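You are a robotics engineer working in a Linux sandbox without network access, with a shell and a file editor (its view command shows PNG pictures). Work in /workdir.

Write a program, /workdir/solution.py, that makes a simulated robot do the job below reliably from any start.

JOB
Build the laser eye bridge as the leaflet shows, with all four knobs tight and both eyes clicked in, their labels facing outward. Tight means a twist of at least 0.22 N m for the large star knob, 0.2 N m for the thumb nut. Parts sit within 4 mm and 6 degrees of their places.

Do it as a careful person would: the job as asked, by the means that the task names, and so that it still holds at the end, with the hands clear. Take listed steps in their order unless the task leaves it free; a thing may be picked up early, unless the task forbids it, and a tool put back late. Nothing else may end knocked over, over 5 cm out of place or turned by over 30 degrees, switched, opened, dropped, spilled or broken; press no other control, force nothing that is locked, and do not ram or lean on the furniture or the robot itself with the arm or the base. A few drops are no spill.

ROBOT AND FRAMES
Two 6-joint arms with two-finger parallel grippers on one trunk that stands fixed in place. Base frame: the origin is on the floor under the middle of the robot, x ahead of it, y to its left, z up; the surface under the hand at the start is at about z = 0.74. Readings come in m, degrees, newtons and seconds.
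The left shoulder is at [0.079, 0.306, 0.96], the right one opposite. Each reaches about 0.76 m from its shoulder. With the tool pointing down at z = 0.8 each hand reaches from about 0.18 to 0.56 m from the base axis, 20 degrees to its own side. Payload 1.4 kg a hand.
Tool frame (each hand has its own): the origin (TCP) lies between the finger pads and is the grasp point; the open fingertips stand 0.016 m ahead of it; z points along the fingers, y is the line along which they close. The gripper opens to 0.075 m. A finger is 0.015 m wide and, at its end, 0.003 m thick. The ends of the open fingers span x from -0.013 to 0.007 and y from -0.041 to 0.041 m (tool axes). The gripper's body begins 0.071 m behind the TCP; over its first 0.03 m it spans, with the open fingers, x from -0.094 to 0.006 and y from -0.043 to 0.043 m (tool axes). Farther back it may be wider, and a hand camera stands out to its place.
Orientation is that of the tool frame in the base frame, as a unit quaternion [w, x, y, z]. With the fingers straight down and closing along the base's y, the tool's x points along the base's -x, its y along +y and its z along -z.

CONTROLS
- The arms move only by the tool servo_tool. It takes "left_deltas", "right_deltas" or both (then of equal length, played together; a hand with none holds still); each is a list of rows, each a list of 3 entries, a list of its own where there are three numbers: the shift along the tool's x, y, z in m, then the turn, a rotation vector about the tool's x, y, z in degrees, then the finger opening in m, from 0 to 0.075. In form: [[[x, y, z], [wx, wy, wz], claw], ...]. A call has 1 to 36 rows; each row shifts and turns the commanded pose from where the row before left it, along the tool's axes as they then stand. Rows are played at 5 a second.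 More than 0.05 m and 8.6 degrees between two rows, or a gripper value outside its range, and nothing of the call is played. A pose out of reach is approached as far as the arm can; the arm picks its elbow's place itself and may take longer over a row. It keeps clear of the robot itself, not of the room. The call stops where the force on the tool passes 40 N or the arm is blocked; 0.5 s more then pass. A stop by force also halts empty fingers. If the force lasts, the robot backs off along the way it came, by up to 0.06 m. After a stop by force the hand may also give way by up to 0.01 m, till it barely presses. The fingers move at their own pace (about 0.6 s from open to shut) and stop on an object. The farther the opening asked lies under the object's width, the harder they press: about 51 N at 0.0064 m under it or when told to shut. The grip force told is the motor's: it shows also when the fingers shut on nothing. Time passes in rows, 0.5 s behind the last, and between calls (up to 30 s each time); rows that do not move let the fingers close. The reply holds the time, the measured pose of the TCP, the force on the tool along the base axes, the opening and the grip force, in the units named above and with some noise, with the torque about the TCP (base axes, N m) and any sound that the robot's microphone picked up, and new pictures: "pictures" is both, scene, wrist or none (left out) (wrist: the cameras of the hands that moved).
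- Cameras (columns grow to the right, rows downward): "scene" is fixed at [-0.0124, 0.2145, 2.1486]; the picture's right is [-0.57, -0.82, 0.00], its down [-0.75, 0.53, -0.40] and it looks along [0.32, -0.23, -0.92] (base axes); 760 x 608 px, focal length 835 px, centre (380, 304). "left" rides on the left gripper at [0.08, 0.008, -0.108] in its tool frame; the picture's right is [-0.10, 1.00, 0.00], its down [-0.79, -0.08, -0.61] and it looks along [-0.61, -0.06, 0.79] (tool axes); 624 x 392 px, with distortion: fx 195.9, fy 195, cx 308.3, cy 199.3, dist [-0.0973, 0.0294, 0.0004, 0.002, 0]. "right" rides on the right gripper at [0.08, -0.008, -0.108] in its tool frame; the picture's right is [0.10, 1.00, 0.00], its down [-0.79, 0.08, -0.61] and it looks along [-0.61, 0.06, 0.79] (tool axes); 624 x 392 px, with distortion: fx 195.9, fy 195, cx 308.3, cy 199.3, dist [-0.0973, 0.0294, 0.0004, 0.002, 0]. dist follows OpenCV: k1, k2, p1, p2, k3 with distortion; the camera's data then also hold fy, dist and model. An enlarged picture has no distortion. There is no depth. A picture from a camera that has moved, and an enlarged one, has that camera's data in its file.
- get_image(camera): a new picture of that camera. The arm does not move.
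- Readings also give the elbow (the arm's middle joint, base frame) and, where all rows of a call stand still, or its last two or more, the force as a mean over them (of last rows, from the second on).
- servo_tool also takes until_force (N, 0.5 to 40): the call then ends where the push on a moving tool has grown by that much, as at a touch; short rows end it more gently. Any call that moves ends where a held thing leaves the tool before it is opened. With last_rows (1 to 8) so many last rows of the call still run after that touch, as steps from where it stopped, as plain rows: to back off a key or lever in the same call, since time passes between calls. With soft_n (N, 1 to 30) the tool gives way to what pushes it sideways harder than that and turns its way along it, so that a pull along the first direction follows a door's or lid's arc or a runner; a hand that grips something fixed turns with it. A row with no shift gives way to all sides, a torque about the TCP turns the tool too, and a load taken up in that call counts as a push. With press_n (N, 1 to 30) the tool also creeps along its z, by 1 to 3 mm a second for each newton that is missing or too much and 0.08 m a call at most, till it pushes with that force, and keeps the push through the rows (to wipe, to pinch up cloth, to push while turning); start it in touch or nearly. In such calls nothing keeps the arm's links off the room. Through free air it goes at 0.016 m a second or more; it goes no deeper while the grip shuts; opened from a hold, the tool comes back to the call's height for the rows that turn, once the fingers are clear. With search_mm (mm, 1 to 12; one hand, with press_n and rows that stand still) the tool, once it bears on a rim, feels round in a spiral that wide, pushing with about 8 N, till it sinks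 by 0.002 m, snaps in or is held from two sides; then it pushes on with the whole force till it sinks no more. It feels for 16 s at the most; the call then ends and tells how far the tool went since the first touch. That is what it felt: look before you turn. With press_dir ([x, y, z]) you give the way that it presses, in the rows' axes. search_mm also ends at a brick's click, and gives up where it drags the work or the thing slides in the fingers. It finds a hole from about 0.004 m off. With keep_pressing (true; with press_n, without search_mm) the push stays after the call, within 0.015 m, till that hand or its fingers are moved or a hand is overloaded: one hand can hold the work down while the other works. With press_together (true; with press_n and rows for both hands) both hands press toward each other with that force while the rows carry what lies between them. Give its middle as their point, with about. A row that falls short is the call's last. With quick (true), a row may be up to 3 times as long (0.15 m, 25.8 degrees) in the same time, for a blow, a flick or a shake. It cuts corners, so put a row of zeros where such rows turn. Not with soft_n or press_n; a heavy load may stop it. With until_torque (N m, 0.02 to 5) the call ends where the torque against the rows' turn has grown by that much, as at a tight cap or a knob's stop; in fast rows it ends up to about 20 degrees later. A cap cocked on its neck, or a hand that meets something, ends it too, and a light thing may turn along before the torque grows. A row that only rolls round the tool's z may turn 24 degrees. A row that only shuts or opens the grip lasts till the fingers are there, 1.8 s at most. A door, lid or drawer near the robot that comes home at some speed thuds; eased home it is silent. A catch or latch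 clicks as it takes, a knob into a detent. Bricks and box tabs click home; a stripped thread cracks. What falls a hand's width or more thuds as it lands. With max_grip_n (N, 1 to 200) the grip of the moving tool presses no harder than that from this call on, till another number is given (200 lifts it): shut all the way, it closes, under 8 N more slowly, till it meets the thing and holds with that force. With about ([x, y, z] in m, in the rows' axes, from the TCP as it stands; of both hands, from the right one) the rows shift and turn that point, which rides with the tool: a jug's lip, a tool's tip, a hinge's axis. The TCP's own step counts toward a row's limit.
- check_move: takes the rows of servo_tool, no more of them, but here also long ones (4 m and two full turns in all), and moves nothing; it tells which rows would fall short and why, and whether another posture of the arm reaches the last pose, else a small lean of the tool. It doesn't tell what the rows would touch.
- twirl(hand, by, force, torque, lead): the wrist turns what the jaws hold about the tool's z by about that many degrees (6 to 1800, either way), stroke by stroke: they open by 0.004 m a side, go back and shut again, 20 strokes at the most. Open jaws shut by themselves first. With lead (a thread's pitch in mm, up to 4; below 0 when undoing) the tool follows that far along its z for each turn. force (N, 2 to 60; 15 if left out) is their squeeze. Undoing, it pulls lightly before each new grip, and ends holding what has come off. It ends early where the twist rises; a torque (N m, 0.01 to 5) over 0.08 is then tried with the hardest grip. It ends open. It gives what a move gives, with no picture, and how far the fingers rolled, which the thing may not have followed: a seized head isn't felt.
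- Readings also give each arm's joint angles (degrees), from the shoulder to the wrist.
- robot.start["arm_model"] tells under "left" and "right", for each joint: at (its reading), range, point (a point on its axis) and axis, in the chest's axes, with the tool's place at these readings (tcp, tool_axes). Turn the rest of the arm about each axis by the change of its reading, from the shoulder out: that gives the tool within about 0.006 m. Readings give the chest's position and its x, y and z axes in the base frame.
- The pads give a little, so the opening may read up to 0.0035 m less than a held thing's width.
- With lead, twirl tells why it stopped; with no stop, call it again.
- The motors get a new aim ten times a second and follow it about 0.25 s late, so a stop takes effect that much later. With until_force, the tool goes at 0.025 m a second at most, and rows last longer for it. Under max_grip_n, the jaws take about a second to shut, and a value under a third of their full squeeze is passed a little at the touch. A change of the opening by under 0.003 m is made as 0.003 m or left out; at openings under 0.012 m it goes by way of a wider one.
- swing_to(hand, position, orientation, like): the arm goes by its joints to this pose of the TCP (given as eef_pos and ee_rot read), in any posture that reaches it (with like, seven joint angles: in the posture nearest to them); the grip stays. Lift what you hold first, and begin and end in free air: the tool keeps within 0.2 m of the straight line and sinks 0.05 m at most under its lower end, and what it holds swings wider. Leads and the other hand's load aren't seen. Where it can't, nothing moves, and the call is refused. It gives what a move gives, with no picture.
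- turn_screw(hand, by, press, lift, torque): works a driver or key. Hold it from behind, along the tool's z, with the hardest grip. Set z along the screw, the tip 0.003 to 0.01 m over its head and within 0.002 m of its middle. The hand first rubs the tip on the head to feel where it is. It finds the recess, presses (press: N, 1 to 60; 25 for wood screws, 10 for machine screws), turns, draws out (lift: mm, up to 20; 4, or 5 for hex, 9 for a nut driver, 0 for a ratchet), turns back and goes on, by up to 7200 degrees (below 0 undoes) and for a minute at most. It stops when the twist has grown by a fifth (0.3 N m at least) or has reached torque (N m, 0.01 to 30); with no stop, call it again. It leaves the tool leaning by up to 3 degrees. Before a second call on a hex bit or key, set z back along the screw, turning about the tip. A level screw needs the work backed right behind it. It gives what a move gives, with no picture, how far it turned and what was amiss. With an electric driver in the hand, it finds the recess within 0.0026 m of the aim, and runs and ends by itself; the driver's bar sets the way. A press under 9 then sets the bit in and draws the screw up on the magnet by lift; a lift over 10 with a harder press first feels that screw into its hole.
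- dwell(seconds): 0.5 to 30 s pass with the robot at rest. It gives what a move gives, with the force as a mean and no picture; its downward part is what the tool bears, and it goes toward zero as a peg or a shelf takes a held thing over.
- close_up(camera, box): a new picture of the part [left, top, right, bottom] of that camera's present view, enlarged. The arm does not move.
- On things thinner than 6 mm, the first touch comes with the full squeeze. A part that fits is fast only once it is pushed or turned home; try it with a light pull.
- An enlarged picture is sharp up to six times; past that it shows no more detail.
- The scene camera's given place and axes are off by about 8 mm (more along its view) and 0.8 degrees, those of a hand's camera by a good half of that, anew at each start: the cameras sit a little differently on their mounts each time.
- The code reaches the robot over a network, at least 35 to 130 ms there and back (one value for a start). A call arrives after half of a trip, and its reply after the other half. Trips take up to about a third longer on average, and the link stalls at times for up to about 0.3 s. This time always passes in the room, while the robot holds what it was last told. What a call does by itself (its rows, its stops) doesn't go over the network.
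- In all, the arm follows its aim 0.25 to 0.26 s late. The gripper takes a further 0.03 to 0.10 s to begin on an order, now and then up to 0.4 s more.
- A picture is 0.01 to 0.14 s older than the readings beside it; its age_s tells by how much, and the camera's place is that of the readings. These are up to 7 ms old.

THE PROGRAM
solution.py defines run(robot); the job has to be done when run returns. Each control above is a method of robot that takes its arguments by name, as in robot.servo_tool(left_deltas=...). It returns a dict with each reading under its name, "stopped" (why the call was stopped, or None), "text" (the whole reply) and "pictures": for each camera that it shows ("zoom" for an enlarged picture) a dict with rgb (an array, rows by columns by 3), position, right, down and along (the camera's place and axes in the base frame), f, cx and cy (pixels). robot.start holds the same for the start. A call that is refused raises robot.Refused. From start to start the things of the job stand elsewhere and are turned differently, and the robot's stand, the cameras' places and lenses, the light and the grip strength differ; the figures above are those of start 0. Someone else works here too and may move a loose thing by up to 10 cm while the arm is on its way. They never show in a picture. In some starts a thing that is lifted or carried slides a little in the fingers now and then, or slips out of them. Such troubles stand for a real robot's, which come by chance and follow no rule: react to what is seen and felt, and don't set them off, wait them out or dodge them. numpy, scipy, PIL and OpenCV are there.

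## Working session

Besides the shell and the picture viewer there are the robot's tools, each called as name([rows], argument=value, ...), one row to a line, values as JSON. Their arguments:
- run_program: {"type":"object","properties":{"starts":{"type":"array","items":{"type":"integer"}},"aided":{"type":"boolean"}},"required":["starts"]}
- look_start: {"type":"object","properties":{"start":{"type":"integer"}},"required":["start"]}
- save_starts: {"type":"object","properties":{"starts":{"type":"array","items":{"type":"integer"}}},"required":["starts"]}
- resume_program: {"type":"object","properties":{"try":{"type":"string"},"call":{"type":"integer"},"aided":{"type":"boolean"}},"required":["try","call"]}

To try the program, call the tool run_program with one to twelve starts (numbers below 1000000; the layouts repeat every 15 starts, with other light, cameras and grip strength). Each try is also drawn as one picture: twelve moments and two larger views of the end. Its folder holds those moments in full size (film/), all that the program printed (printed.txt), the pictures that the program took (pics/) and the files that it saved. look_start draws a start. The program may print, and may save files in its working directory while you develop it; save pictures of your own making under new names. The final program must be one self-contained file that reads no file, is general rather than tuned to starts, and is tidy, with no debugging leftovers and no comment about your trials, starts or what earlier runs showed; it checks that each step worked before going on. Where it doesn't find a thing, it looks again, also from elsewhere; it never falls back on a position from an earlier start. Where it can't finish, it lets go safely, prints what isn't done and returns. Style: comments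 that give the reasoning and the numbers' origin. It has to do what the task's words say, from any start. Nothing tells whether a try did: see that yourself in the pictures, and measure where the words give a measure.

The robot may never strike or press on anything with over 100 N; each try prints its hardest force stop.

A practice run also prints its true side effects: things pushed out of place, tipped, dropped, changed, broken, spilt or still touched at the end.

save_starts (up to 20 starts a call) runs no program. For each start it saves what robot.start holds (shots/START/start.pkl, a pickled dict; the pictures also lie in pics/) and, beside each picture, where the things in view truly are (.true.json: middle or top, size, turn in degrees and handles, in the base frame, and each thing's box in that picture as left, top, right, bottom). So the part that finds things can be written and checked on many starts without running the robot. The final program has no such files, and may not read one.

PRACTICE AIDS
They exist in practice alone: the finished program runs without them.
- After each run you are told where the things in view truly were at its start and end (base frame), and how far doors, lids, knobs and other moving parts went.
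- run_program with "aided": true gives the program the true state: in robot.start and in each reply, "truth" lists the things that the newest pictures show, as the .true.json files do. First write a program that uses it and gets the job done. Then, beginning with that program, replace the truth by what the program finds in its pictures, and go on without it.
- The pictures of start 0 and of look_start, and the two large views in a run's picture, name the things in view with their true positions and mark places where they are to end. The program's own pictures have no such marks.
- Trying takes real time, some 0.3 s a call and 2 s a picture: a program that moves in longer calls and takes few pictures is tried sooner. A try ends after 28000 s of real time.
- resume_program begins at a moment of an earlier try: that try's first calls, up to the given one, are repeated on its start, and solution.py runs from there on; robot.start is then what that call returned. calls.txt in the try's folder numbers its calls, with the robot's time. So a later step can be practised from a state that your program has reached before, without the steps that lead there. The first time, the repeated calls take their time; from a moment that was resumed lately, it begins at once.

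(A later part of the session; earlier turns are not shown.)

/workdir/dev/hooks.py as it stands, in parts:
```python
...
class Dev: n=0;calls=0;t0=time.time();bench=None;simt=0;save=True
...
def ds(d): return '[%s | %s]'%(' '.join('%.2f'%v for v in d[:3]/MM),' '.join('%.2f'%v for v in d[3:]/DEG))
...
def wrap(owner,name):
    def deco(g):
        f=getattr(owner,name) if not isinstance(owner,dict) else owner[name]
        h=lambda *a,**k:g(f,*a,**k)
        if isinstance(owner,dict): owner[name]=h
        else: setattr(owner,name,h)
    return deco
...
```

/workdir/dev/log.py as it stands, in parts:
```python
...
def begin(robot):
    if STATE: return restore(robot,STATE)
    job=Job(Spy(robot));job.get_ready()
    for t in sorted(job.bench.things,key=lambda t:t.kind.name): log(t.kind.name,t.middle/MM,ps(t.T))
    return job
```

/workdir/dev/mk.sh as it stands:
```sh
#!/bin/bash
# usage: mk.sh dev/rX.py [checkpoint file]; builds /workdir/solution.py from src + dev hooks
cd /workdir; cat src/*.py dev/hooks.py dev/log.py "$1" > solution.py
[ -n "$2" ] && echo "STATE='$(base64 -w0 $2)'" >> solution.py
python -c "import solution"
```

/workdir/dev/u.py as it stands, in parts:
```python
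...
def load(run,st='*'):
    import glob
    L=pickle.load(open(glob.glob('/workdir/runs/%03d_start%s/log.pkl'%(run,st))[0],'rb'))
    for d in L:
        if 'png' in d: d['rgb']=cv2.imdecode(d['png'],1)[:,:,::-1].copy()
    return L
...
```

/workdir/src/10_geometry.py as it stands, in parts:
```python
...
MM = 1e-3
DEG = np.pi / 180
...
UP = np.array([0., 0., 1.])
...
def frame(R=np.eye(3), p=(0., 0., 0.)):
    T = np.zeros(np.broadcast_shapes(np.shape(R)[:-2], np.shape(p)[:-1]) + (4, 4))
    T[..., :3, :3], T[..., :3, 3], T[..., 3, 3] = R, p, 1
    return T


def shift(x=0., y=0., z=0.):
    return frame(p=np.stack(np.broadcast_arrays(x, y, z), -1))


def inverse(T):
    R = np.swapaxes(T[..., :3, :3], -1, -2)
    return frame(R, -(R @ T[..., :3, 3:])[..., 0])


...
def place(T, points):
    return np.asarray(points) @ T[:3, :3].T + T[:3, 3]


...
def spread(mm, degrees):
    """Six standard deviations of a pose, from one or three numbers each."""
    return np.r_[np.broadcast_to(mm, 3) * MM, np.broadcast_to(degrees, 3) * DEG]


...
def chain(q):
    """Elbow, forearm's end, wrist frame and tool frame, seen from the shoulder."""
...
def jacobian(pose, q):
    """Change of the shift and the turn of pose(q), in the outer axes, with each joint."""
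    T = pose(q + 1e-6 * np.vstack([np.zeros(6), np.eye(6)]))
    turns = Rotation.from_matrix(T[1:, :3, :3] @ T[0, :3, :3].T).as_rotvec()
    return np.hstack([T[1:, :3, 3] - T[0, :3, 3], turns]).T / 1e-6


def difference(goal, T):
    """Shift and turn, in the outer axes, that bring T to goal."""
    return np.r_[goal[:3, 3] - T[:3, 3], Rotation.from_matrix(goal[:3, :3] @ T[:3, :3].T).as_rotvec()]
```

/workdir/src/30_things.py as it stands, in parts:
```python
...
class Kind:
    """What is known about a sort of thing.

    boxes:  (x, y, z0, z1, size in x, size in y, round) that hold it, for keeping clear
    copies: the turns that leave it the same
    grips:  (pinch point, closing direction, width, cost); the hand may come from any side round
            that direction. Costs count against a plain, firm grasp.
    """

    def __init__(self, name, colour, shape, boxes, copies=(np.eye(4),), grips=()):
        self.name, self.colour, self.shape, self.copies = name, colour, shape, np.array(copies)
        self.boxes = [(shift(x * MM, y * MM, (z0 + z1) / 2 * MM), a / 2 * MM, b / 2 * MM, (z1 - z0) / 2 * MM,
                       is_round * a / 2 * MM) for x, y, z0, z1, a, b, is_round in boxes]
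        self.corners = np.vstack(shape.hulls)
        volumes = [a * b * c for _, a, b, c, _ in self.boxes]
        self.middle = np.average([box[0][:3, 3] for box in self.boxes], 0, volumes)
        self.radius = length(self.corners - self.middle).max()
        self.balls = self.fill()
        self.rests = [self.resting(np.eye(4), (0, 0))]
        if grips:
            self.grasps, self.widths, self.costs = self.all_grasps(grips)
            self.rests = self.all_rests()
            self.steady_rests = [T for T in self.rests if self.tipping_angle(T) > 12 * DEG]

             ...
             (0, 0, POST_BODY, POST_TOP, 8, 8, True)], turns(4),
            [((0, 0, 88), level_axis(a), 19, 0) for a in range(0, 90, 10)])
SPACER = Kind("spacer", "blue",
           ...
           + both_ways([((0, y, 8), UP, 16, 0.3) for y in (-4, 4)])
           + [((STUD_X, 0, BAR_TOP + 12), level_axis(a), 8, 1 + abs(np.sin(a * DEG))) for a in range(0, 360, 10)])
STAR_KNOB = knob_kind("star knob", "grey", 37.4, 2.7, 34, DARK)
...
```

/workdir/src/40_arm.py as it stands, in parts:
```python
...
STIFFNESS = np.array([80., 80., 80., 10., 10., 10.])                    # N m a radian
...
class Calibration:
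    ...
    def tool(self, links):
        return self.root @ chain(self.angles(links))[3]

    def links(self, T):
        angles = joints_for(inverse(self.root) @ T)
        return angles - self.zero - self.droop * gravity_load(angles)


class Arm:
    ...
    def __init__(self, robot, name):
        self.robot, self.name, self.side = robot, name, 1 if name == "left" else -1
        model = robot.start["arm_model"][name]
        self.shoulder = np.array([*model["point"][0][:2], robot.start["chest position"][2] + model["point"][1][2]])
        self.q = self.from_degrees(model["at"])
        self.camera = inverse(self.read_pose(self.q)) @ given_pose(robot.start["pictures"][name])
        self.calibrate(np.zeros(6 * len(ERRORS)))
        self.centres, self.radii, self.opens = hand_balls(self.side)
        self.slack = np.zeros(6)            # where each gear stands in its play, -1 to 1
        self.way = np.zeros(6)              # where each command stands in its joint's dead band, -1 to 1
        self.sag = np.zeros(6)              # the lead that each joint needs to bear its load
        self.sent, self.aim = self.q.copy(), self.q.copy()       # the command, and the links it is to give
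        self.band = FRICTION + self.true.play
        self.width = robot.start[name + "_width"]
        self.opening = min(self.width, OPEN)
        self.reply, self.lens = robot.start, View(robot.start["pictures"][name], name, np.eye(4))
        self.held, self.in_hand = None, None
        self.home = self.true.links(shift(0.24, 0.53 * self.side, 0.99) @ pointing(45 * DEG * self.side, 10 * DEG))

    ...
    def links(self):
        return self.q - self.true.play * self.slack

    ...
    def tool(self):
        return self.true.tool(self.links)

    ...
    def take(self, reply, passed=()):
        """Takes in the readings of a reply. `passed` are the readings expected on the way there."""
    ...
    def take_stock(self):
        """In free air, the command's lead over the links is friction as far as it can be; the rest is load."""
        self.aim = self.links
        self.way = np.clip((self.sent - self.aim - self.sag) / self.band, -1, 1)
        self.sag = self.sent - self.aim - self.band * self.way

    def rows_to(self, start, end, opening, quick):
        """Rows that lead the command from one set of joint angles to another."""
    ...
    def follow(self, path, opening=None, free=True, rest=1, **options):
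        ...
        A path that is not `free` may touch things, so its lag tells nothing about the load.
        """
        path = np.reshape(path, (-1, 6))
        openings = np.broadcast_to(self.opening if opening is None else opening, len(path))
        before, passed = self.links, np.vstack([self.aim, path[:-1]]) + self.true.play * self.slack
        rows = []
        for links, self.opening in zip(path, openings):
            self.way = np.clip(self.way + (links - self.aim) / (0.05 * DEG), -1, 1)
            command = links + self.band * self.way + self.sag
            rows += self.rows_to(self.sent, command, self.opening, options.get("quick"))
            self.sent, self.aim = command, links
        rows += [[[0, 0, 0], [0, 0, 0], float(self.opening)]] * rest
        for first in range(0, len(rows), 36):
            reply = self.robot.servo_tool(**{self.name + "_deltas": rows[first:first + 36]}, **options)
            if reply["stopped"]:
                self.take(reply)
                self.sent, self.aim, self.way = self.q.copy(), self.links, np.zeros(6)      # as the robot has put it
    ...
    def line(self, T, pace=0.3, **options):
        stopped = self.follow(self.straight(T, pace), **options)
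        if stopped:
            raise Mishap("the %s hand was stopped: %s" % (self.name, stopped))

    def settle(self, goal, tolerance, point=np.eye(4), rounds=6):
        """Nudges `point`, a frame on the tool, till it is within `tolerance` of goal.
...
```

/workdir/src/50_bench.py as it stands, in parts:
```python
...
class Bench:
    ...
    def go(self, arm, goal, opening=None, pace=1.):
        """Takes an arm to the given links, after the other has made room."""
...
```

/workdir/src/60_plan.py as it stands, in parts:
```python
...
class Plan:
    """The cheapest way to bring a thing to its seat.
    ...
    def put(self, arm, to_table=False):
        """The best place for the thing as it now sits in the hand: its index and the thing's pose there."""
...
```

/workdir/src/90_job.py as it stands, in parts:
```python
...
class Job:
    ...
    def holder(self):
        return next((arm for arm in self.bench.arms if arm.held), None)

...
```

```bash
cd /workdir; cut -c1-190 runs/010_start0/printed.txt | sed -n 18,120p | grep -v "^  \(File\|  \)"
```

```text
[89 c68 132s] === checkpoint 68 reflector strip
[89 c68 133s] PICK reflector strip [ 449.01 -436.43  746.72] right cost 1.8 tilt 0 open 42 pinch [ 0.  0. 16.]
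[131 c69 134s]    grip 42.0 -> 42.1 0.0 moved [-0.57 -0.52 -0.12 | 0.01 -0.02 -0.16]
[135 c70 136s]   go right [-23.  44.  87.  52.   3.  79.] err [-0.04 -0.05 -0.39 -0.06  0.1   0.26] 46s
[135 c71 137s]     fit reflector strip q 1.00 n 204 [0.33 -1.18 1.56 | 0.08 -0.17 -0.04] pic 1
[136 c72 137s]    line  err [0.92 -0.55 -0.20 | -0.13 0.13 0.04] F [-1.3, 1.1, 2.1] sag [ 0.03  0.27 -0.13  0.04  0.05  0.  ]
[136 c73 138s]     fit reflector strip q 1.00 n 205 [0.33 0.00 0.10 | 0.00 -0.08 -0.04] pic 2
[138 c74 138s]    line  err [1.33 -0.09 1.88 | -0.06 -0.29 -0.04] F [-0.3, 0.1, 0.6] sag [ 0.03  0.15 -0.13  0.05  0.05  0.  ]
[142 c77 140s]    settle [1.33 -0.09 1.88 | -0.06 -0.29 -0.04] -> [0.59 0.08 0.20 | 0.01 0.11 -0.01] True 3
[142 c78 141s]     fit reflector strip q 1.00 n 205 [0.04 -0.18 -0.32 | -0.10 0.07 -0.01] pic 3
[143 c79 142s]    grip 0.0 -> 22.9 51.0 moved [2.46 -1.15 1.15 | -0.36 -0.65 -0.02]
[145 c80 143s]    line  err [-0.40 0.19 0.32 | 0.01 0.04 -0.00] F [0.5, 1.0, -1.8] sag [ 0.04 -0.25 -0.09  0.06  0.05  0.  ]
[145 c81 144s]     fit reflector strip q 1.00 n 142 [-0.73 -0.17 -0.03 | 0.19 0.86 -0.02] pic 4
[145 c81 144s]   picked True moved [0.70 -1.36 1.35 | -0.02 -0.18 -0.09] in hand pinch [ 0.05  0.04 17.11]
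[145 c81 144s] === checkpoint 81 reflector strip held
[153 c82 150s]   go right [ 31.  60.  59.  64.   2. -60.] err [ 0.04 -0.14 -0.2  -0.09 -0.33 -0.14] 7s
[153 c85 152s]     fit reflector strip q 1.00 n 478 [0.11 0.10 -0.33 | 0.15 -0.33 -0.06] pic 5
[153 c85 152s]     fit seat q 0.79 n 762 [1.19 0.27 1.30 | 0.37 0.29 -0.02] pic 8
[153 c85 152s]   measure: part-home [-7.75 2.46 14.82 | 0.36 -0.89 0.20] depth 4.9 seat-nominal [1.19 0.27 1.30 | 0.37 0.29 -0.02]
[155 c86 154s]    line  err [0.26 0.33 -0.24 | 0.12 -0.20 0.17] F [-5.3, -2.3, -0.5] sag [ 0.03 -0.23  0.24 -0.13  0.21 -0.08]
[155 c86 154s]    settle [0.34 0.38 -0.24 | 0.12 -0.20 0.17] -> [0.34 0.38 -0.24 | 0.12 -0.20 0.17] True 0
[155 c89 155s]     fit reflector strip q 0.99 n 538 [-0.02 -0.04 0.18 | -0.06 -0.14 0.03] pic 11
[155 c89 155s]     fit seat q 0.84 n 813 [0.89 0.24 1.18 | 0.13 -0.40 -0.09] pic 14
[155 c89 155s]   measure: part-home [0.30 0.04 8.17 | 0.16 0.66 -0.04] depth 4.9 seat-nominal [0.89 0.24 1.18 | 0.13 -0.40 -0.09]
[157 c90 157s]    line False err [0.89 0.54 -2.03 | -0.05 -0.02 0.01] F [1.9, 2.0, 2.8] sag [ 0.03 -0.23  0.24 -0.13  0.21 -0.08]
[157 c93 158s]     fit reflector strip q 0.86 n 402 [0.00 -0.05 0.14 | -0.10 0.05 0.01] pic 17
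[157 c93 158s]     fit seat q 0.90 n 778 [1.24 0.41 1.09 | 0.22 -0.52 -0.02] pic 20
[157 c93 158s]   measure: part-home [-0.27 -0.48 1.36 | 0.08 0.70 -0.03] depth 4.9 seat-nominal [1.24 0.41 1.09 | 0.22 -0.52 -0.02]
[159 c94 160s]    line False err [0.52 1.03 -2.42 | 0.27 0.25 0.03] F [4.9, 3.8, 2.1] sag [ 0.03 -0.23  0.24 -0.13  0.21 -0.08]
[161 c96 162s]    grip 34.9 -> 34.8 0.1 moved [-0.08 -0.05 -0.12 | -0.02 0.03 -0.01]
[163 c97 163s]    line  err [0.34 1.36 2.20 | 0.05 -0.06 -0.06] F [1.8, 2.3, -1.1] sag [ 0.03 -0.18 -0.45  0.39  0.21 -0.08]
[163 c100 164s]     fit reflector strip q 1.00 n 543 [-0.58 -0.84 0.88 | -0.25 0.46 -0.06] pic 23
[163 c100 164s]     fit seat q 0.87 n 1027 [1.07 0.01 1.75 | -0.05 1.49 -0.08] pic 26
[163 c100 164s]   SEATED reflector strip q 1.00 [-0.41 -0.45 0.21 | 0.03 -1.55 -0.00]
[163 c100 164s] === checkpoint 100 post
[163 c100 165s] PICK post [625.38 222.08 809.3 ] left cost 2.3 tilt 55 open 37 pinch [ 0. -0. 88.]
[170 c101 168s]   go right [-52.   5.  96.  69.  -1.  -7.] err [ 0.11 -0.23 -0.22  0.28  0.26 -0.  ] 7s
[171 c102 169s]    grip 37.0 -> 36.9 0.1 moved [0.11 -0.04 -0.01 | -0.14 -0.17 0.09]
[177 c103 172s]   go left [-1. 39. 90. -1. 32. 25.] err [ 0.04  0.07 -0.18  0.24 -0.33 -0.11] 13s
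[177 c104 172s]     fit post q 0.95 n 141 [-1.17 -0.53 -0.00 | 0.03 0.48 -0.11] pic 29
[178 c105 173s]    line  err [0.30 0.38 0.32 | -0.03 0.24 0.15] F [0.2, 0.1, 0.8] sag [ 0.13  0.29 -0.38  0.17  0.24  0.16]
[178 c106 173s]     fit post q 0.91 n 130 [0.90 -0.51 -1.02 | 0.15 0.17 -0.12] pic 30
[180 c107 174s]    line  err [-1.79 -0.66 -0.74 | -0.09 0.56 0.10] F [-3.7, 0.5, 0.7] sag [ 0.05  0.24 -0.38  0.41  0.17  0.16]
[180 c107 174s]    settle [-1.79 -0.66 -0.74 | -0.09 0.56 0.10] -> [-1.79 -0.66 -0.74 | -0.09 0.56 0.10] True 0
[180 c108 175s]     fit post q 0.89 n 116 [0.01 -0.26 -0.05 | 0.05 0.09 1.14] pic 31
[181 c109 176s]    grip 0.0 -> 18.2 51.0 moved [0.10 -0.68 0.74 | -0.02 0.19 -0.06]
[183 c110 178s]    line  err [8.94 -1.11 20.04 | -1.16 -3.10 0.01] F [-0.7, 0.4, -4.1] sag [ 0.05 -1.06 -0.86 -0.61  0.63 -0.24]
[183 c111 179s]     fit post q 0.88 n 130 [3.94 -3.04 0.71 | -1.73 -2.47 -0.59] pic 32
[183 c111 179s]   picked True moved [-0.26 -1.30 -1.07 | 0.22 0.74 0.91] in hand pinch [-0.63 -0.8  88.09]
[183 c111 179s] === checkpoint 111 post held
[188 c112 183s]   go left [-53.  64.  41.  19. -10.  -9.] err [-0.24  0.02 -0.81  1.83  0.79 -0.2 ] 5s
[188 c114 185s]     fit post q 0.85 n 237 [-1.16 0.93 0.82 | -0.43 -0.31 -0.11] pic 33
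[188 c114 185s]     fit seat q 0.97 n 493 [2.39 2.04 1.15 | -0.05 0.03 0.31] pic 35
[188 c114 185s]   measure: part-home [-19.59 -1.44 37.60 | 0.09 0.83 -1.24] depth 28.0 seat-nominal [2.39 2.04 1.15 | -0.05 0.03 0.31]
[191 c115 187s]    line  err [-2.52 -0.09 -2.19 | 0.08 0.23 -0.43] F [-6.6, 5.8, -2.4] sag [ 0.12 -1.44  0.47 -2.89  0.01 -0.03]
[199 c121 194s]    settle [-2.90 0.01 -2.20 | 0.08 0.23 -0.43] -> [0.31 -0.86 3.67 | 0.00 -0.46 0.13] False 6
[199 c123 195s]     fit post q 0.84 n 254 [0.00 -0.18 1.48 | -0.71 -0.69 -0.48] pic 37
[199 c123 195s]     fit seat q 0.97 n 487 [0.46 0.12 0.43 | -0.04 0.14 0.03] pic 39
[199 c123 195s]   measure: part-home [1.51 2.51 29.00 | -0.70 -0.34 -0.42] depth 28.0 seat-nominal [0.46 0.12 0.43 | -0.04 0.14 0.03]
[207 c129 203s]    settle [-1.51 -2.51 1.50 | 0.70 0.34 0.42] -> [3.99 -5.47 1.32 | -0.77 -0.10 -0.21] False 6
[207 c131 204s]     fit post q 0.82 n 272 [-0.01 -0.07 1.01 | 0.10 0.14 -0.20] pic 41
[207 c131 204s]     fit seat q 0.98 n 484 [0.86 -0.48 1.56 | -0.05 0.06 0.01] pic 43
[207 c131 204s]   measure: part-home [-4.65 6.07 28.75 | 0.97 0.32 -0.05] depth 28.0 seat-nominal [0.86 -0.48 1.56 | -0.05 0.06 0.01]
[210 c132 207s]    line  err [2.50 -0.18 -5.94 | -0.07 -0.06 0.35] F [-4.1, 4.5, -2.7] sag [ 0.02 -1.22 -0.01 -2.36 -0.06 -0.06]
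[218 c138 215s]    settle [2.60 -0.29 -5.93 | -0.07 -0.06 0.35] -> [0.77 -0.48 0.57 | -0.25 -0.12 0.21] False 6
[218 c140 216s]     fit post q 0.86 n 231 [-0.21 -0.04 0.30 | -0.16 0.02 -0.12] pic 45
[218 c140 216s]     fit seat q 0.98 n 496 [2.25 -3.33 2.61 | -0.07 -0.21 -0.34] pic 47
[218 c140 216s]   measure: part-home [-2.42 3.35 28.58 | 0.15 0.43 -0.10] depth 28.0 seat-nominal [2.25 -3.33 2.61 | -0.07 -0.21 -0.34]
Traceback (most recent call last):
<run_path>.Mishap: a pose is out of reach
[218 c140 216s] === checkpoint 140 end
```

```bash
cd /workdir; python - <<'E'
p='src/40_arm.py';s=open(p).read()
s=s.replace('''        self.way = np.clip((self.sent - self.aim - self.sag) / self.band, -1, 1)
        self.sag = self.sent - self.aim - self.band * self.way
''','''        lead = self.sent - self.aim - self.bearing(self.aim)
        self.way = np.clip((lead - self.sag) / self.band, -1, 1)
        self.sag = lead - self.band * self.way

    def lead_for(self, links, force, point):
        """How far the command has to lead the links for a point of the tool to exert a force."""
        return jacobian(lambda q: chain(q + self.true.zero)[3] @ frame(p=point), links)[:3].T @ force / STIFFNESS

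    def bearing(self, links):
        """The lead that bears the weight of what the hand holds."""
        if not self.held:
            return np.zeros(6)
        return self.lead_for(links, self.held.kind.weight * UP, place(self.in_hand, self.held.kind.middle))
''').replace("command = links + self.band * self.way + self.sag","command = links + self.band * self.way + self.bearing(links) + self.sag")
s=s.replace("# the lead that each joint needs to bear its load","# the lead that each joint needs beyond friction and known load")
s=s.replace('''"""In free air, the command's lead over the links is friction as far as it can be; the rest is load."""''','''"""In free air, the command's lead over the links is put down to friction as far as it can be."""''')
open(p,'w').write(s)
p='src/30_things.py';s=open(p).read()
s=s.replace('''copies=(np.eye(4),), grips=()):
        self.name, self.colour, self.shape, self.copies = name, colour, shape, np.array(copies)
''','''copies=(np.eye(4),), grips=(), weight=0.3):
        self.name, self.colour, self.shape, self.copies = name, colour, shape, np.array(copies)
        self.weight = weight
''').replace('''            that direction. Costs count against a plain, firm grasp.
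''','''            that direction. Costs count against a plain, firm grasp.
    weight: in newtons, from how far the arm sags under it
''').replace("for a in range(0, 90, 10)])","for a in range(0, 90, 10)], 2.2)").replace("for a in range(0, 360, 10)])","for a in range(0, 360, 10)], 2.2)")
open(p,'w').write(s)
E
cat > dev/r5.py <<'E'
def run(robot):
    job=begin(robot);b=job.bench;arm=job.holder();seat=job.seats[1]
    i,T=Plan(b,arm.held,seat).put(arm);arm.sag*=0
    G=shift(z=.05)@T
    data=[]
    @wrap(Arm,'follow')
    def _(f,self,path,*a,**k):
        l0=self.links;w0=self.way.copy();path=np.reshape(path,(-1,6));r=f(self,path,*a,**k)
        print('  step',(path[-1]-l0)/DEG,'got',(self.links-l0)/DEG,'lead-bear',(self.sent-self.links-self.bearing(self.links))/DEG,'sag',self.sag/DEG,ds(difference(Dev.goal,self.tool@self.in_hand))[:18]);return r
    Dev.goal=G
    b.go(arm,arm.true.links(G@inverse(arm.in_hand)));print(arm.bearing(arm.links)/DEG)
    rng=np.random.default_rng(1)
    for k in range(7):
        Dev.goal=goal=frame(p=rng.normal(0,5,3)*MM)@G
        arm.line(goal@inverse(arm.in_hand),.2)
        arm.settle(goal,spread([.6,.6,1.2],1.2),arm.in_hand)
E
dev/mk.sh dev/r5.py runs/010_start0/ck0111.bin; sed -n 108,113p runs/010_start0/calls.txt | cut -c1-150
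```

```text
108 180.2 s close_up
109 181.4 s servo_tool
110 183.8 s servo_tool
111 183.8 s close_up
112 188.9 s servo_tool
113 189.0 s close_up
```

resume_program(try="010_start0", call=111)

```text
start 0: the program ran to its end; ended at 254 s after 46 calls; force stops 0; side effects: bridge post is still touched; picture: runs/011_start0/film.png
truly, at the start (base frame, m): cross bar middle [0.665, -0.28, 0.754], turned -100.0 degrees; bridge post middle [0.63, 0.22, 0.823], turned -90.0 degrees; height spacer middle [0.45, 0.337, 0.749], turned -55.0 degrees; sensor hanger middle [0.31, -0.345, 0.769], turned -74.0 degrees; bridge post middle [0.63, 0.16, 0.823], turned -90.0 degrees; height spacer middle [0.31, 0.256, 0.749], turned -21.0 degrees; sensor hanger middle [0.319, -0.466, 0.769], turned -38.0 degrees; reflector strip middle [0.45, -0.437, 0.748], turned -104.0 degrees; large star knob middle [0.672, 0.023, 0.753], turned 63.0 degrees; thumb nut middle [0.553, 0.244, 0.753], turned -95.0 degrees; laser eye middle [0.558, -0.557, 0.748], turned -10.0 degrees; large star knob middle [0.461, 0.251, 0.753], turned 108.0 degrees; thumb nut middle [0.309, 0.096, 0.753], turned -121.0 degrees; laser eye middle [0.414, -0.272, 0.748], turned -101.0 degrees
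truly, at the end (base frame, m): cross bar middle [0.665, -0.28, 0.754], turned -100.0 degrees; bridge post middle [0.499, -0.227, 0.874], turned -91.0 degrees; height spacer middle [0.45, 0.337, 0.749], turned -55.0 degrees; sensor hanger middle [0.31, -0.345, 0.769], turned -74.0 degrees; bridge post middle [0.63, 0.16, 0.823], turned -90.0 degrees; height spacer middle [0.31, 0.256, 0.749], turned -21.0 degrees; sensor hanger middle [0.319, -0.466, 0.769], turned -38.0 degrees; reflector strip middle [0.482, -0.1, 0.756], turned 90.0 degrees; large star knob middle [0.672, 0.023, 0.753], turned 63.0 degrees; thumb nut middle [0.553, 0.244, 0.753], turned -95.0 degrees; laser eye middle [0.558, -0.557, 0.748], turned -10.0 degrees; large star knob middle [0.461, 0.251, 0.753], turned 108.0 degrees; thumb nut middle [0.309, 0.096, 0.753], turned -121.0 degrees; laser eye middle [0.414, -0.272, 0.748], turned -101.0 degrees; leaflet middle [0.827, -0.016, 0.873], turned -94.0 degrees
.14 
  step [0.   0.3  0.   0.52 0.24 0.  ] got [ 0.08  0.21 -0.1   0.79  0.71 -0.04] lead-bear [ 0.23  0.45  0.81  0.14 -0.04  0.03] sag [-0.03 -0.29  0.83 -0.08 -0.23 -0.16] [1.09 0.25 -0.99 |
  step [ 0.    0.14  0.   -0.2  -0.24  0.  ] got [ 0.    0.43 -0.3  -0.1  -0.58  0.05] lead-bear [ 0.23  0.16  1.11 -0.55 -0.33 -0.01] sag [-0.03 -0.29  0.83 -0.19 -0.06 -0.16] [-1.05 -0.89 1.34 
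  step [ 0.   -0.15  0.    0.1   0.32  0.  ] got [ 0.03 -0.16  0.17  0.5   0.46 -0.02] lead-bear [ 0.2  -1.02  0.93 -0.25  0.23  0.  ] sag [-0.03 -0.29  0.83 -0.19 -0.06 -0.16] [1.75 -1.95 2.23 |
  step [ 0.    0.    0.   -0.57  0.    0.  ] got [ 0.   -0.19 -1.59  0.59  0.14  0.09] lead-bear [ 0.2  -0.83  2.52 -1.68  0.09 -0.08] sag [-0.03 -0.29  2.06 -1.32 -0.06 -0.16] [-0.74 1.94 -9.68 
[243 c150 160s]    settle [-3.09 0.72 -8.73 | 0.39 0.79 -0.22] -> [-0.74 1.94 -9.68 | 0.56 0.02 0.34] False 6
  step [-0.77 -2.25  6.   -3.21 -1.08 -0.44] got [-0.78 -2.15  8.39 -4.8  -1.33 -0.49] lead-bear [-0.39 -1.13  0.13 -0.13 -0.24 -0.46] sag [-0.03 -0.39  0.59 -0.49  0.06 -0.16] [1.69 -3.66 13.76 
[245 c151 162s]    line  err [1.00 -2.41 13.69 | -0.77 -0.44 -0.22] F [6.2, -7.5, -1.5] sag [-0.03 -0.39  0.59 -0.49  0.06 -0.16]
  step [ 0.   -1.19  0.   -0.07  0.23  0.06] got [-0.03 -0.64 -0.68  0.3   0.33  0.  ] lead-bear [-0.36 -1.68  0.81 -1.03  0.41  0.04] sag [-0.03 -0.94  0.93 -0.67  0.06 -0.16] [0.81 0.34 2.49 | 
  step [ 0.   -0.23  0.    0.07 -0.18  0.09] got [ 0.   -0.81  0.8  -0.45 -0.53  0.02] lead-bear [-0.36 -1.1   0.    0.   -0.02  0.25] sag [-0.03 -0.65  0.46 -0.36  0.24 -0.09] [-1.11 -0.60 -2.39
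  step [ 0.    0.21  0.   -0.06  0.35  0.  ] got [-0.02  0.09 -1.12  0.34  0.81  0.11] lead-bear [-0.34  0.21  1.13 -0.76  0.21  0.15] sag [-0.03 -0.53  1.02 -0.4   0.01 -0.09] [-0.66 4.16 -8.33 
  step [ 0.    0.62  0.    0.41 -0.49  0.  ] got [-0.03  0.71  0.37  0.48 -0.59 -0.  ] lead-bear [-0.31  0.13  0.76 -0.13 -0.33  0.15] sag [-0.03 -0.57  1.02 -0.4   0.06 -0.09] [1.44 -1.87 3.77 |
  step [ 0.   -0.24  0.   -0.35  0.    0.  ] got [ 0.04 -0.29 -0.37 -0.07 -0.19 -0.02] lead-bear [-0.34 -1.26  1.13 -1.03 -0.13  0.17] sag [-0.03 -0.57  1.02 -0.67  0.06 -0.09] [-1.14 -0.37 -2.54
  step [0.   0.22 0.   0.   0.28 0.  ] got [-0.06  0.08  0.8  -1.18  0.28  0.18] lead-bear [-0.29  0.31  0.33  0.17  0.5  -0.01] sag [-0.03 -0.43  0.63 -0.08  0.06 -0.09] [-1.08 1.85 0.83 |
[253 c157 170s]    settle [1.69 -3.66 13.76 | -0.77 -0.44 -0.22] -> [-1.08 1.85 0.83 | 0.38 0.64 0.14] False 6
```

```bash
cd /workdir; cut -c1-200 runs/011_start0/printed.txt | sed 's/lead-bear/L/; s/  */ /g' | head -50
```

```text
 step [-51.47 26.73 -54.41 19.57 -40.37 -35.2 ] got [-51.77 27.49 -56.47 20.85 -40.62 -35.29] L [-0.07 -0.02 1.6 -1.64 -0.18 -0.25] sag [ 0.15 -0.38 1.14 -1.28 0.13 0.05] [1.53 2.56 
[ 0. -1.05 -0.66 -2.12 -0.18 -0.01]
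 step [ 0.69 -2.06 4.26 -2.22 0.56 0.34] got [ 0.77 -1.43 4.73 -3.03 0.84 0.3 ] L [ 0.44 -1.75 1.13 -0.84 0.27 0.43] sag [ 0.11 -1.01 0.9 -0.88 -0.02 0.09] [0.19 0.09 8.46 | 
[190 c113 105s] line err [-0.38 0.24 8.43 | -0.10 -0.35 0.12] F [2.9, -4.5, -2.0] sag [ 0.11 -1.01 0.9 -0.88 -0.02 0.09]
 step [ 0. -0.85 0. 0.5 -0.06 0. ] got [ 0.07 -0.61 0.23 0.41 -0.14 0.03] L [ 0.37 -2. 0.89 -0.45 -0.16 0.4 ] sag [ 0.11 -1.26 0.9 -0.81 -0.02 0.09] [-0.02 -1.88 4.27 
 step [ 0. -0.36 0. -0.08 0.27 0. ] got [-0.03 -0.48 -1.07 0.1 0.08 0.26] L [ 0.4 -1.87 1.96 -1.14 0.61 0.14] sag [ 0.11 -1.26 1.5 -0.81 0.17 0.09] [-3.29 2.67 -8.79 
 step [ 0. 0.61 0. 0.58 0.11 -0.26] got [ 0.03 0.01 1.98 -0.08 0.37 -0.38] L [ 0.38 0.07 -0.02 0.17 0.35 -0.13] sag [ 0.11 -0.67 0.44 -0.19 0.17 0.09] [3.38 -2.86 5.64 |
 step [ 0. -0.31 0. -0.74 -0.19 0.09] got [ 0.01 -0.92 -0.27 -0.98 -0.47 0.29] L [ 0.36 -0.79 0.26 -0.26 0.02 0.24] sag [ 0.11 -0.36 0.44 -0.07 0.17 0.09] [-3.59 1.96 -9.91 
 step [ 0. 0.73 0. 0.44 0.33 -0.18] got [ 0.04 0.38 0.12 0.25 0.55 -0.01] L [ 0.33 0.73 0.14 0.5 0.38 -0.43] sag [ 0.11 -0.01 0.44 0.14 0.06 -0.09] [-0.62 1.01 -3.73 
 step [ 0. 0.3 0. 0.09 -0.12 -0.17] got [ 0.02 0.22 -0.05 0.1 -0.53 -0.21] L [ 0.31 0.82 0.19 0.5 0.04 -0.39] sag [ 0.11 0.08 0.44 0.14 0.26 -0.09] [-1.59 -0.89 -1.46
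[198 c119 114s] settle [0.19 0.09 8.46 | -0.10 -0.35 0.12] -> [-1.59 -0.89 -1.46 | 0.37 0.12 -0.13] False 6
 step [-0.84 -2.03 3.89 -1.43 -0.64 -0.34] got [-0.73 -1.05 3.79 -0.93 -0.51 -0.25] L [-0.37 -1.64 0.99 -0.78 -0.3 -0.52] sag [-0. -0.9 0.53 -0.42 0.14 -0.18] [2.05 -4.38 11.84 
[200 c120 116s] line err [0.67 -2.65 11.74 | -1.09 -0.87 0.03] F [5.7, -7.7, -2.2] sag [-0. -0.9 0.53 -0.42 0.14 -0.18]
 step [ 0. -0.96 0. -0.38 0.18 -0.13] got [-0.04 -0.74 0.29 -0.47 0.63 -0.05] L [-0.34 -1.85 0.71 -0.71 0.13 -0.59] sag [-0. -1.11 0.53 -0.42 -0.08 -0.25] [2.50 -0.02 4.31 |
 step [ 0. -0.33 0. -0.16 -0.52 0. ] got [-0.11 -0.3 0.02 -0.18 -0.83 -0.26] L [-0.22 -1.89 0.69 -0.76 -0.21 -0.33] sag [-0. -1.15 0.53 -0.42 0.07 -0.25] [0.49 0.31 0.34 | 
[203 c122 119s] settle [2.05 -4.38 11.84 | -1.09 -0.87 0.03] -> [0.49 0.31 0.34 | 0.11 -0.08 -0.16] True 2
 step [ 0.24 1.89 -3.66 1.74 0.23 0.36] got [ 0.06 0.71 -3.17 1.2 0.1 0.09] L [ 0.55 0.77 -0.41 0.54 0.64 0.36] sag [0.18 0.03 0.05 0.18 0.2 0.02] [-0.37 4.14 -11.53
[205 c123 121s] line err [0.71 2.44 -11.40 | 1.08 0.68 -0.08] F [-5.0, 5.8, -2.2] sag [0.18 0.03 0.05 0.18 0.2 0.02]
 step [ 0. 0.96 0. 0.18 -0.38 0.33] got [ 0.21 1.18 -1.09 0.94 -0.33 0.4 ] L [ 0.34 0.55 0.68 -0.21 -0.29 0.29] sag [ 0.18 -0.08 0.59 -0.2 0.15 0.02] [-2.26 -0.95 -3.30
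 step [ 0. 0.26 0. 0.04 0.53 -0.16] got [ 0.1 0.44 -0.02 0.34 0.84 -0.12] L [ 0.24 0.49 0.7 -0.25 0.27 -0.36] sag [ 0.18 -0.08 0.59 -0.2 -0.01 -0.02] [1.06 -1.41 2.71 |
 step [ 0. -0.17 0. -0.27 0. 0. ] got [-0.01 -0.04 -0.39 -0.36 0.13 -0.06] L [ 0.25 -0.95 1.1 -0.45 0.14 -0.29] sag [ 0.18 -0.21 0.64 -0.2 -0.01 -0.02] [-0.64 1.96 -1.58 
 step [ 0. 0. 0. 0.41 -0.18 0. ] got [-0.03 0.01 0.78 0.37 -0.66 -0.03] L [ 0.28 -0.97 0.31 0.16 0.05 -0.27] sag [ 0.18 -0.23 0.25 -0.2 0.23 -0.02] [1.08 -3.81 5.13 |
 step [ 0. -0.32 0. -0.55 0.38 0. ] got [ 0.02 -0.3 -0.27 -0.97 0.84 -0.02] L [ 0.27 -0.99 0.59 -0.11 0.2 -0.24] sag [ 0.18 -0.25 0.25 0.01 0. -0.02] [-0.70 3.63 -2.85 
 step [ 0. 0.1 0. 0.61 -0.39 0.08] got [-0.02 0.09 0.18 0.9 -0.67 0.15] L [ 0.28 0.5 0.41 0.06 -0.14 0.24] sag [ 0.18 -0.24 0.25 -0.13 0.15 -0.02] [0.57 -2.46 1.89 |
[213 c129 129s] settle [-0.37 4.14 -11.53 | 1.08 0.68 -0.08] -> [0.57 -2.46 1.89 | -0.46 -0.32 -0.06] False 6
 step [ 0.07 2.72 -5.63 2.34 0.12 0.06] got [ 0.25 2.59 -5.89 2.39 0.47 0.28] L [0.37 0.63 0.05 0.19 0.23 0.1 ] sag [ 0.18 -0.11 0.38 -0.16 0.15 -0.02] [-1.62 0.18 -3.16 
[215 c130 132s] line err [-1.40 -0.24 -3.13 | 0.26 0.14 0.23] F [-5.4, 6.5, -2.2] sag [ 0.18 -0.11 0.38 -0.16 0.15 -0.02]
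 step [ 0. 0.23 0. 0.15 0.16 -0.26] got [ 0.08 1.15 -0.92 0.54 0.51 -0.21] L [ 0.3 -0.29 0.97 -0.21 0.24 -0.41] sag [ 0.18 -0.57 0.84 -0.36 -0.02 -0.07] [0.42 -0.06 5.17 |
 step [ 0. -0.5 0. 0.22 -0.14 -0.1 ] got [ 0.01 -0.16 -0.4 1.12 -0.39 -0.25] L [ 0.29 -1.66 1.36 -0.93 -0.21 -0.26] sag [ 0.18 -0.92 0.9 -0.81 -0.02 -0.07] [1.50 -3.24 3.53 |
 step [ 0. -0.16 0. -0.63 0.24 0.09] got [-0.03 -0.41 0.4 -1.36 0.31 0.33] L [ 0.32 -1.41 0.97 -0.4 0.35 0.03] sag [ 0.18 -0.92 0.9 -0.44 -0.02 -0.07] [-1.38 1.90 -2.10 
 step [0. 0. 0. 0.51 0. 0. ] got [ 0.03 -0.48 0.9 0.69 0.17 0. ] L [ 0.29 -0.93 0.06 -0.28 0.18 0.03] sag [ 0.18 -0.92 0.45 -0.52 -0.02 -0.07] [2.51 -2.57 0.90 |
 step [ 0. 0.12 0. -0.81 -0.19 -0.17] got [ 0. 0.05 -2.28 -0.06 -0.73 -0.21] L [ 0.29 -0.1 2.35 -1.57 0.09 -0.37] sag [ 0.18 -0.84 1.89 -1.21 0.25 -0.07] [-5.41 3.65 -15.42
 step [0. 1.11 0. 0.79 0.51 0. ] got [ 0. 0.83 1.57 0.25 0.89 -0.18] L [ 0.29 0.18 0.78 -0.34 0.29 -0.18] sag [ 0.18 -0.56 1.1 -0.7 0.05 -0.07] [3.57 -1.72 6.47 |
[223 c136 140s] settle [-1.62 0.18 -3.16 | 0.26 0.14 0.23] -> [3.57 -1.72 6.47 | -0.26 -1.38 0.39] False 6
 step [-0.73 -2.54 5.46 -3.96 -1.47 0. ] got [-0.53 -1.85 5.11 -3.58 -1.55 -0.1 ] L [-0.4 -1.99 1.91 -1.47 -0.3 -0.06] sag [-0.03 -1.25 1.45 -1.11 0.1 -0.07] [-0.73 -3.37 6.43 
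[225 c137 142s] line err [-1.43 -2.50 6.37 | -0.54 -0.45 -0.34] F [2.8, -3.0, -2.6] sag [-0.03 -1.25 1.45 -1.11 0.1 -0.07]
 step [ 0. -0.56 0. -0.09 0.64 0. ] got [-0.08 -0.88 1.12 -1. 0.83 0.03] L [-0.32 -1.67 0.79 -0.55 0.35 -0.08] sag [-0.03 -1.09 0.89 -0.65 0. -0.07] [1.14 0.98 1.84 | 
 step [ 0. -0.17 0. 0.1 -0.36 0. ] got [-0.06 -0.3 0.19 0.22 -0.45 -0.02] L [-0.26 -1.71 0.6 -0.43 -0.34 -0.06] sag [-0.03 -1.09 0.89 -0.65 0. -0.07] [1.05 -0.60 0.31 |
 step [ 0. 0. 0. -0.23 -0.12 0. ] got [-0.01 -0.15 -0.78 -0.12 -0.39 0. ] L [-0.25 -1.56 1.38 -1.09 -0.16 -0.06] sag [-0.03 -1.09 1.28 -0.73 0. -0.07] [-2.74 2.11 -7.55 
 step [0. 0.54 0. 0.42 0.26 0. ] got [-0.01 0.25 0.86 0.55 0.43 -0.01] L [-0.24 -0.06 0.52 -0.53 0.28 -0.06] sag [-0.03 -0.8 0.85 -0.79 0. -0.07] [3.02 -2.46 3.24 |
 step [ 0. -0.09 0. -0.75 -0.19 0.09] got [ 0. -0.14 -0.47 -1.05 -0.51 0.23] L [-0.24 -1.4 0.99 -0.82 -0.11 0.13] sag [-0.03 -0.8 0.85 -0.65 0.17 -0.07] [-3.33 1.84 -4.93 
 step [ 0. 0.26 0. 0.63 0.32 -0.14] got [ 0. 0.28 0.99 -0.08 0.82 -0.13] L [-0.24 -0.08 0.01 0.41 0.1 -0.41] sag [-0.03 -0.8 0.36 0.05 -0.08 -0.07] [2.24 0.20 5.44 | 
[233 c143 150s] settle [-0.73 -3.37 6.43 | -0.54 -0.45 -0.34] -> [2.24 0.20 5.44 | 0.07 -0.45 0.45] False 6
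 step [ 0.54 2.34 -5.87 3.25 -0.18 0.38] got [ 0.55 1.79 -6.18 3.28 -0.58 0.54] L [ 0.33 0.5 0.21 0.41 -0.11 0.09] sag [-0.03 -0.24 0.51 0.05 0.12 -0.16] [-3.09 0.72 -8.73 
[235 c144 152s] line err [-1.81 0.11 -8.64 | 0.39 0.79 -0.22] F [-2.6, 3.0, -2.6] sag [-0.03 -0.24 0.51 0.05 0.12 -0.16]
 step [ 0. 0.69 0. 0.19 0.43 -0.18] got [ 0.03 0.98 0.17 0.35 0.67 -0.25] L [ 0.31 0.2 0.03 0.22 0.32 -0.43] sag [-0.03 -0.39 0.49 0.05 0. -0.16] [1.99 -1.39 5.08 |
 step [ 0. -0.37 0. -0.28 -0.16 0.06] got [ 0. -0.36 -0.67 -0.36 -0.4 0.04] L [ 0.31 -1.13 0.71 -0.2 -0.19 -0.01] sag [-0.03 -0.39 0.83 0.05 0. -0.16] [-2.70 1.95 -5.14 
 step [0. 0.3 0. 0.52 0.24 0. ] got [ 0.08 0.21 -0.1 0.79 0.71 -0.04] L [ 0.23 0.45 0.81 0.14 -0.04 0.03] sag [-0.03 -0.29 0.83 -0.08 -0.23 -0.16] [1.09 0.25 -0.99 |
 step [ 0. 0.14 0. -0.2 -0.24 0. ] got [ 0. 0.43 -0.3 -0.1 -0.58 0.05] L [ 0.23 0.16 1.11 -0.55 -0.33 -0.01] sag [-0.03 -0.29 0.83 -0.19 -0.06 -0.16] [-1.05 -0.89 1.34 
 step [ 0. -0.15 0. 0.1 0.32 0. ] got [ 0.03 -0.16 0.17 0.5 0.46 -0.02] L [ 0.2 -1.02 0.93 -0.25 0.23 0. ] sag [-0.03 -0.29 0.83 -0.19 -0.06 -0.16] [1.75 -1.95 2.23 |
```

```bash
cd /workdir
cat > dev/r6.py <<'E'
def run(robot):
    job=begin(robot);b=job.bench;arm=job.holder();R=robot;D=[]
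    def rec(tag,r,rows=0,show=False):
        q0=arm.q;arm.take(r);D.append(dict(tag=tag,rows=rows,sent=arm.sent.copy(),q=arm.q.copy(),F=r['left_contact_force'],M=r['left_moment'],t=r['time_s'],bear=arm.bearing(arm.links)))
        if show: print(tag,rows,'t %.1f'%r['time_s'],'dq',(arm.q-q0)/DEG,'L',(arm.sent-arm.q-D[-1]['bear'])/DEG,r['stopped'] or '')
    def swing(q,show=True):
        arm.swing(q);rec('swing',arm.reply,0,show)
    def rows(qs,tag,show=False):
        rr=[]
        for q in qs: rr+=arm.rows_to(arm.sent,q,0,False);arm.sent=q.copy()
        rec(tag,R.servo_tool(left_deltas=rr),len(rr),show)
    rng=np.random.default_rng(0)
    for A in ([-50,60,42,15,-10,-8],[-30,35,80,20,-10,-8]):
        A=np.array(A)*DEG;b.go(arm,A);A=A+arm.bearing(A)
        swing(A);print(arm.reply['text'][:300])
        for d in ([0,1.5,-3,1.5,0,0],[0,0,0,0,0,0],[0,-1.5,3,-1.5,0,0],[0,0,0,0,0,0],[0,0,0,1,0,0],[0,0,0,1.2,0,0],[0,0,0,1.4,0,0],[0,0,0,0,0,0]): swing(A+np.array(d)*DEG)
        rec('dwell',R.dwell(seconds=2),0,True)
        for n in (1,1,1,3,10): rows([A]*n,'still',True)
        rec('dwell',R.dwell(seconds=2),0,True)
        for k in range(45):
            q=A+rng.normal(0,[.4,.9,.9,.7,.6,.5])*DEG
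            if k%3: q=np.where(rng.random(6)<.4,q,arm.sent)
            rows([q]*int(rng.choice([1,2,4])),'rand')
    pickle.dump(D,open('data.pkl','wb'))
E
dev/mk.sh dev/r6.py runs/010_start0/ck0111.bin
```

```text
(no output)
```

resume_program(try="010_start0", call=111)

```text
start 0: the program ran to its end; ended at 324 s after 124 calls; force stops 0; side effects: bridge post is still touched; picture: runs/012_start0/film.png
truly, at the start (base frame, m): cross bar middle [0.665, -0.28, 0.754], turned -100.0 degrees; bridge post middle [0.63, 0.22, 0.823], turned -90.0 degrees; height spacer middle [0.45, 0.337, 0.749], turned -55.0 degrees; sensor hanger middle [0.31, -0.345, 0.769], turned -74.0 degrees; bridge post middle [0.63, 0.16, 0.823], turned -90.0 degrees; height spacer middle [0.31, 0.256, 0.749], turned -21.0 degrees; sensor hanger middle [0.319, -0.466, 0.769], turned -38.0 degrees; reflector strip middle [0.45, -0.437, 0.748], turned -104.0 degrees; large star knob middle [0.672, 0.023, 0.753], turned 63.0 degrees; thumb nut middle [0.553, 0.244, 0.753], turned -95.0 degrees; laser eye middle [0.558, -0.557, 0.748], turned -10.0 degrees; large star knob middle [0.461, 0.251, 0.753], turned 108.0 degrees; thumb nut middle [0.309, 0.096, 0.753], turned -121.0 degrees; laser eye middle [0.414, -0.272, 0.748], turned -101.0 degrees
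truly, at the end (base frame, m): cross bar middle [0.665, -0.28, 0.754], turned -100.0 degrees; bridge post middle [0.557, 0.048, 0.908], turned -69.0 degrees; height spacer middle [0.45, 0.337, 0.749], turned -55.0 degrees; sensor hanger middle [0.31, -0.345, 0.769], turned -74.0 degrees; bridge post middle [0.63, 0.16, 0.823], turned -90.0 degrees; sensor hanger middle [0.319, -0.466, 0.769], turned -38.0 degrees; reflector strip middle [0.482, -0.1, 0.756], turned 90.0 degrees; large star knob middle [0.672, 0.023, 0.753], turned 63.0 degrees; thumb nut middle [0.553, 0.244, 0.753], turned -95.0 degrees; laser eye middle [0.558, -0.557, 0.748], turned -10.0 degrees; large star knob middle [0.461, 0.251, 0.753], turned 108.0 degrees; thumb nut middle [0.309, 0.096, 0.753], turned -121.0 degrees; laser eye middle [0.414, -0.272, 0.748], turned -101.0 degrees; leaflet middle [0.827, -0.016, 0.873], turned -94.0 degrees

swing 0 t 193.7 dq [0. 0. 0. 0. 0. 0.] L [ 0.2   0.04 -0.6   0.03 -0.28 -0.02] 
swing 0 t 194.4 dq [0. 0. 0. 0. 0. 0.] L [ 0.12 -0.   -0.1   0.06 -0.28  0.03] 
swing 0 t 195.2 dq [0. 0. 0. 0. 0. 0.] L [ 0.13 -0.02 -0.12  0.24 -0.29  0.04] 
swing 0 t 195.9 dq [0. 0. 0. 0. 0. 0.] L [ 0.16  0.04  0.11 -0.73 -0.09 -0.02] 
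dwell 0 t 198.5 dq [ 0.02 -0.05 -0.01  0.06  0.   -0.04] L [ 0.14  0.08  0.12 -0.79 -0.09  0.01] 
still 1 t 199.2 dq [0. 0. 0. 0. 0. 0.] L [ 0.14  0.08  0.12 -0.79 -0.09  0.01] 
still 1 t 200.0 dq [0. 0. 0. 0. 0. 0.] L [ 0.14  0.08  0.12 -0.79 -0.09  0.01] 
still 1 t 200.7 dq [0. 0. 0. 0. 0. 0.] L [ 0.14  0.08  0.12 -0.79 -0.09  0.01] 
still 3 t 201.9 dq [0. 0. 0. 0. 0. 0.] L [ 0.14  0.08  0.12 -0.79 -0.09  0.01] 
still 10 t 204.7 dq [0. 0. 0. 0. 0. 0.] L [ 0.14  0.08  0.12 -0.79 -0.09  0.01] 
dwell 0 t 207.2 dq [0. 0. 0. 0. 0. 0.] L [ 0.14  0.08  0.12 -0.79 -0.09  0.01] 
swing 0 t 257.2 dq [0. 0. 0. 0. 0. 0.] L [ 0.02  0.48 -0.41  0.32  0.21 -0.12] 
time_s: 257.2
left_eef_pos: [0.5535, 0.042, 0.9298]
left_ee_rot: [0.39, 0.143, 0.908, -0.047]
left_contact_force: [-4.1, 2.2, -2.5]
left_moment: [0.04, -0.04, -0.01]
left_width: 0.0182
left_finger_force: 50.8
left_joint angles: [30.0, 34.5, 0.0, 80.4, 19.7, 100.2, 7.9]
left_elbow: [0.207, 0.215, 1.1
swing 0 t 258.0 dq [0. 0. 0. 0. 0. 0.] L [ 0.01  0.74 -0.61  0.6   0.21 -0.09] 
swing 0 t 258.8 dq [0. 0. 0. 0. 0. 0.] L [-0.   -0.71  0.3  -0.33  0.21 -0.11] 
swing 0 t 259.6 dq [0. 0. 0. 0. 0. 0.] L [ 0.03 -1.11  0.58 -0.69  0.19 -0.11] 
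swing 0 t 260.4 dq [0. 0. 0. 0. 0. 0.] L [ 0.02  0.27 -0.52  0.2   0.2  -0.14] 
swing 0 t 261.1 dq [0. 0. 0. 0. 0. 0.] L [-0.13  0.28 -0.53  0.86  0.   -0.2 ] 
swing 0 t 261.9 dq [0. 0. 0. 0. 0. 0.] L [ 0.01  0.3  -0.54  0.86  0.   -0.19] 
swing 0 t 262.6 dq [0. 0. 0. 0. 0. 0.] L [-0.1   0.31 -0.29 -0.06 -0.02 -0.06] 
swing 0 t 263.4 dq [0. 0. 0. 0. 0. 0.] L [ 0.01  0.32 -0.29 -0.01  0.03 -0.08] 
dwell 0 t 265.9 dq [ 0.02  0.03 -0.03  0.05  0.    0.  ] L [-0.01  0.29 -0.27 -0.06  0.03 -0.08] 
still 1 t 266.7 dq [0. 0. 0. 0. 0. 0.] L [-0.01  0.29 -0.27 -0.06  0.03 -0.08] 
still 1 t 267.5 dq [0. 0. 0. 0. 0. 0.] L [-0.01  0.29 -0.27 -0.06  0.03 -0.08] 
still 1 t 268.2 dq [0. 0. 0. 0. 0. 0.] L [-0.01  0.29 -0.27 -0.06  0.03 -0.08] 
still 3 t 269.4 dq [0. 0. 0. 0. 0. 0.] L [-0.01  0.29 -0.27 -0.06  0.03 -0.08] 
still 10 t 271.9 dq [0. 0. 0. 0. 0. 0.] L [-0.01  0.29 -0.27 -0.06  0.03 -0.08] 
dwell 0 t 274.5 dq [0. 0. 0. 0. 0. 0.] L [-0.01  0.29 -0.27 -0.06  0.03 -0.08]
```

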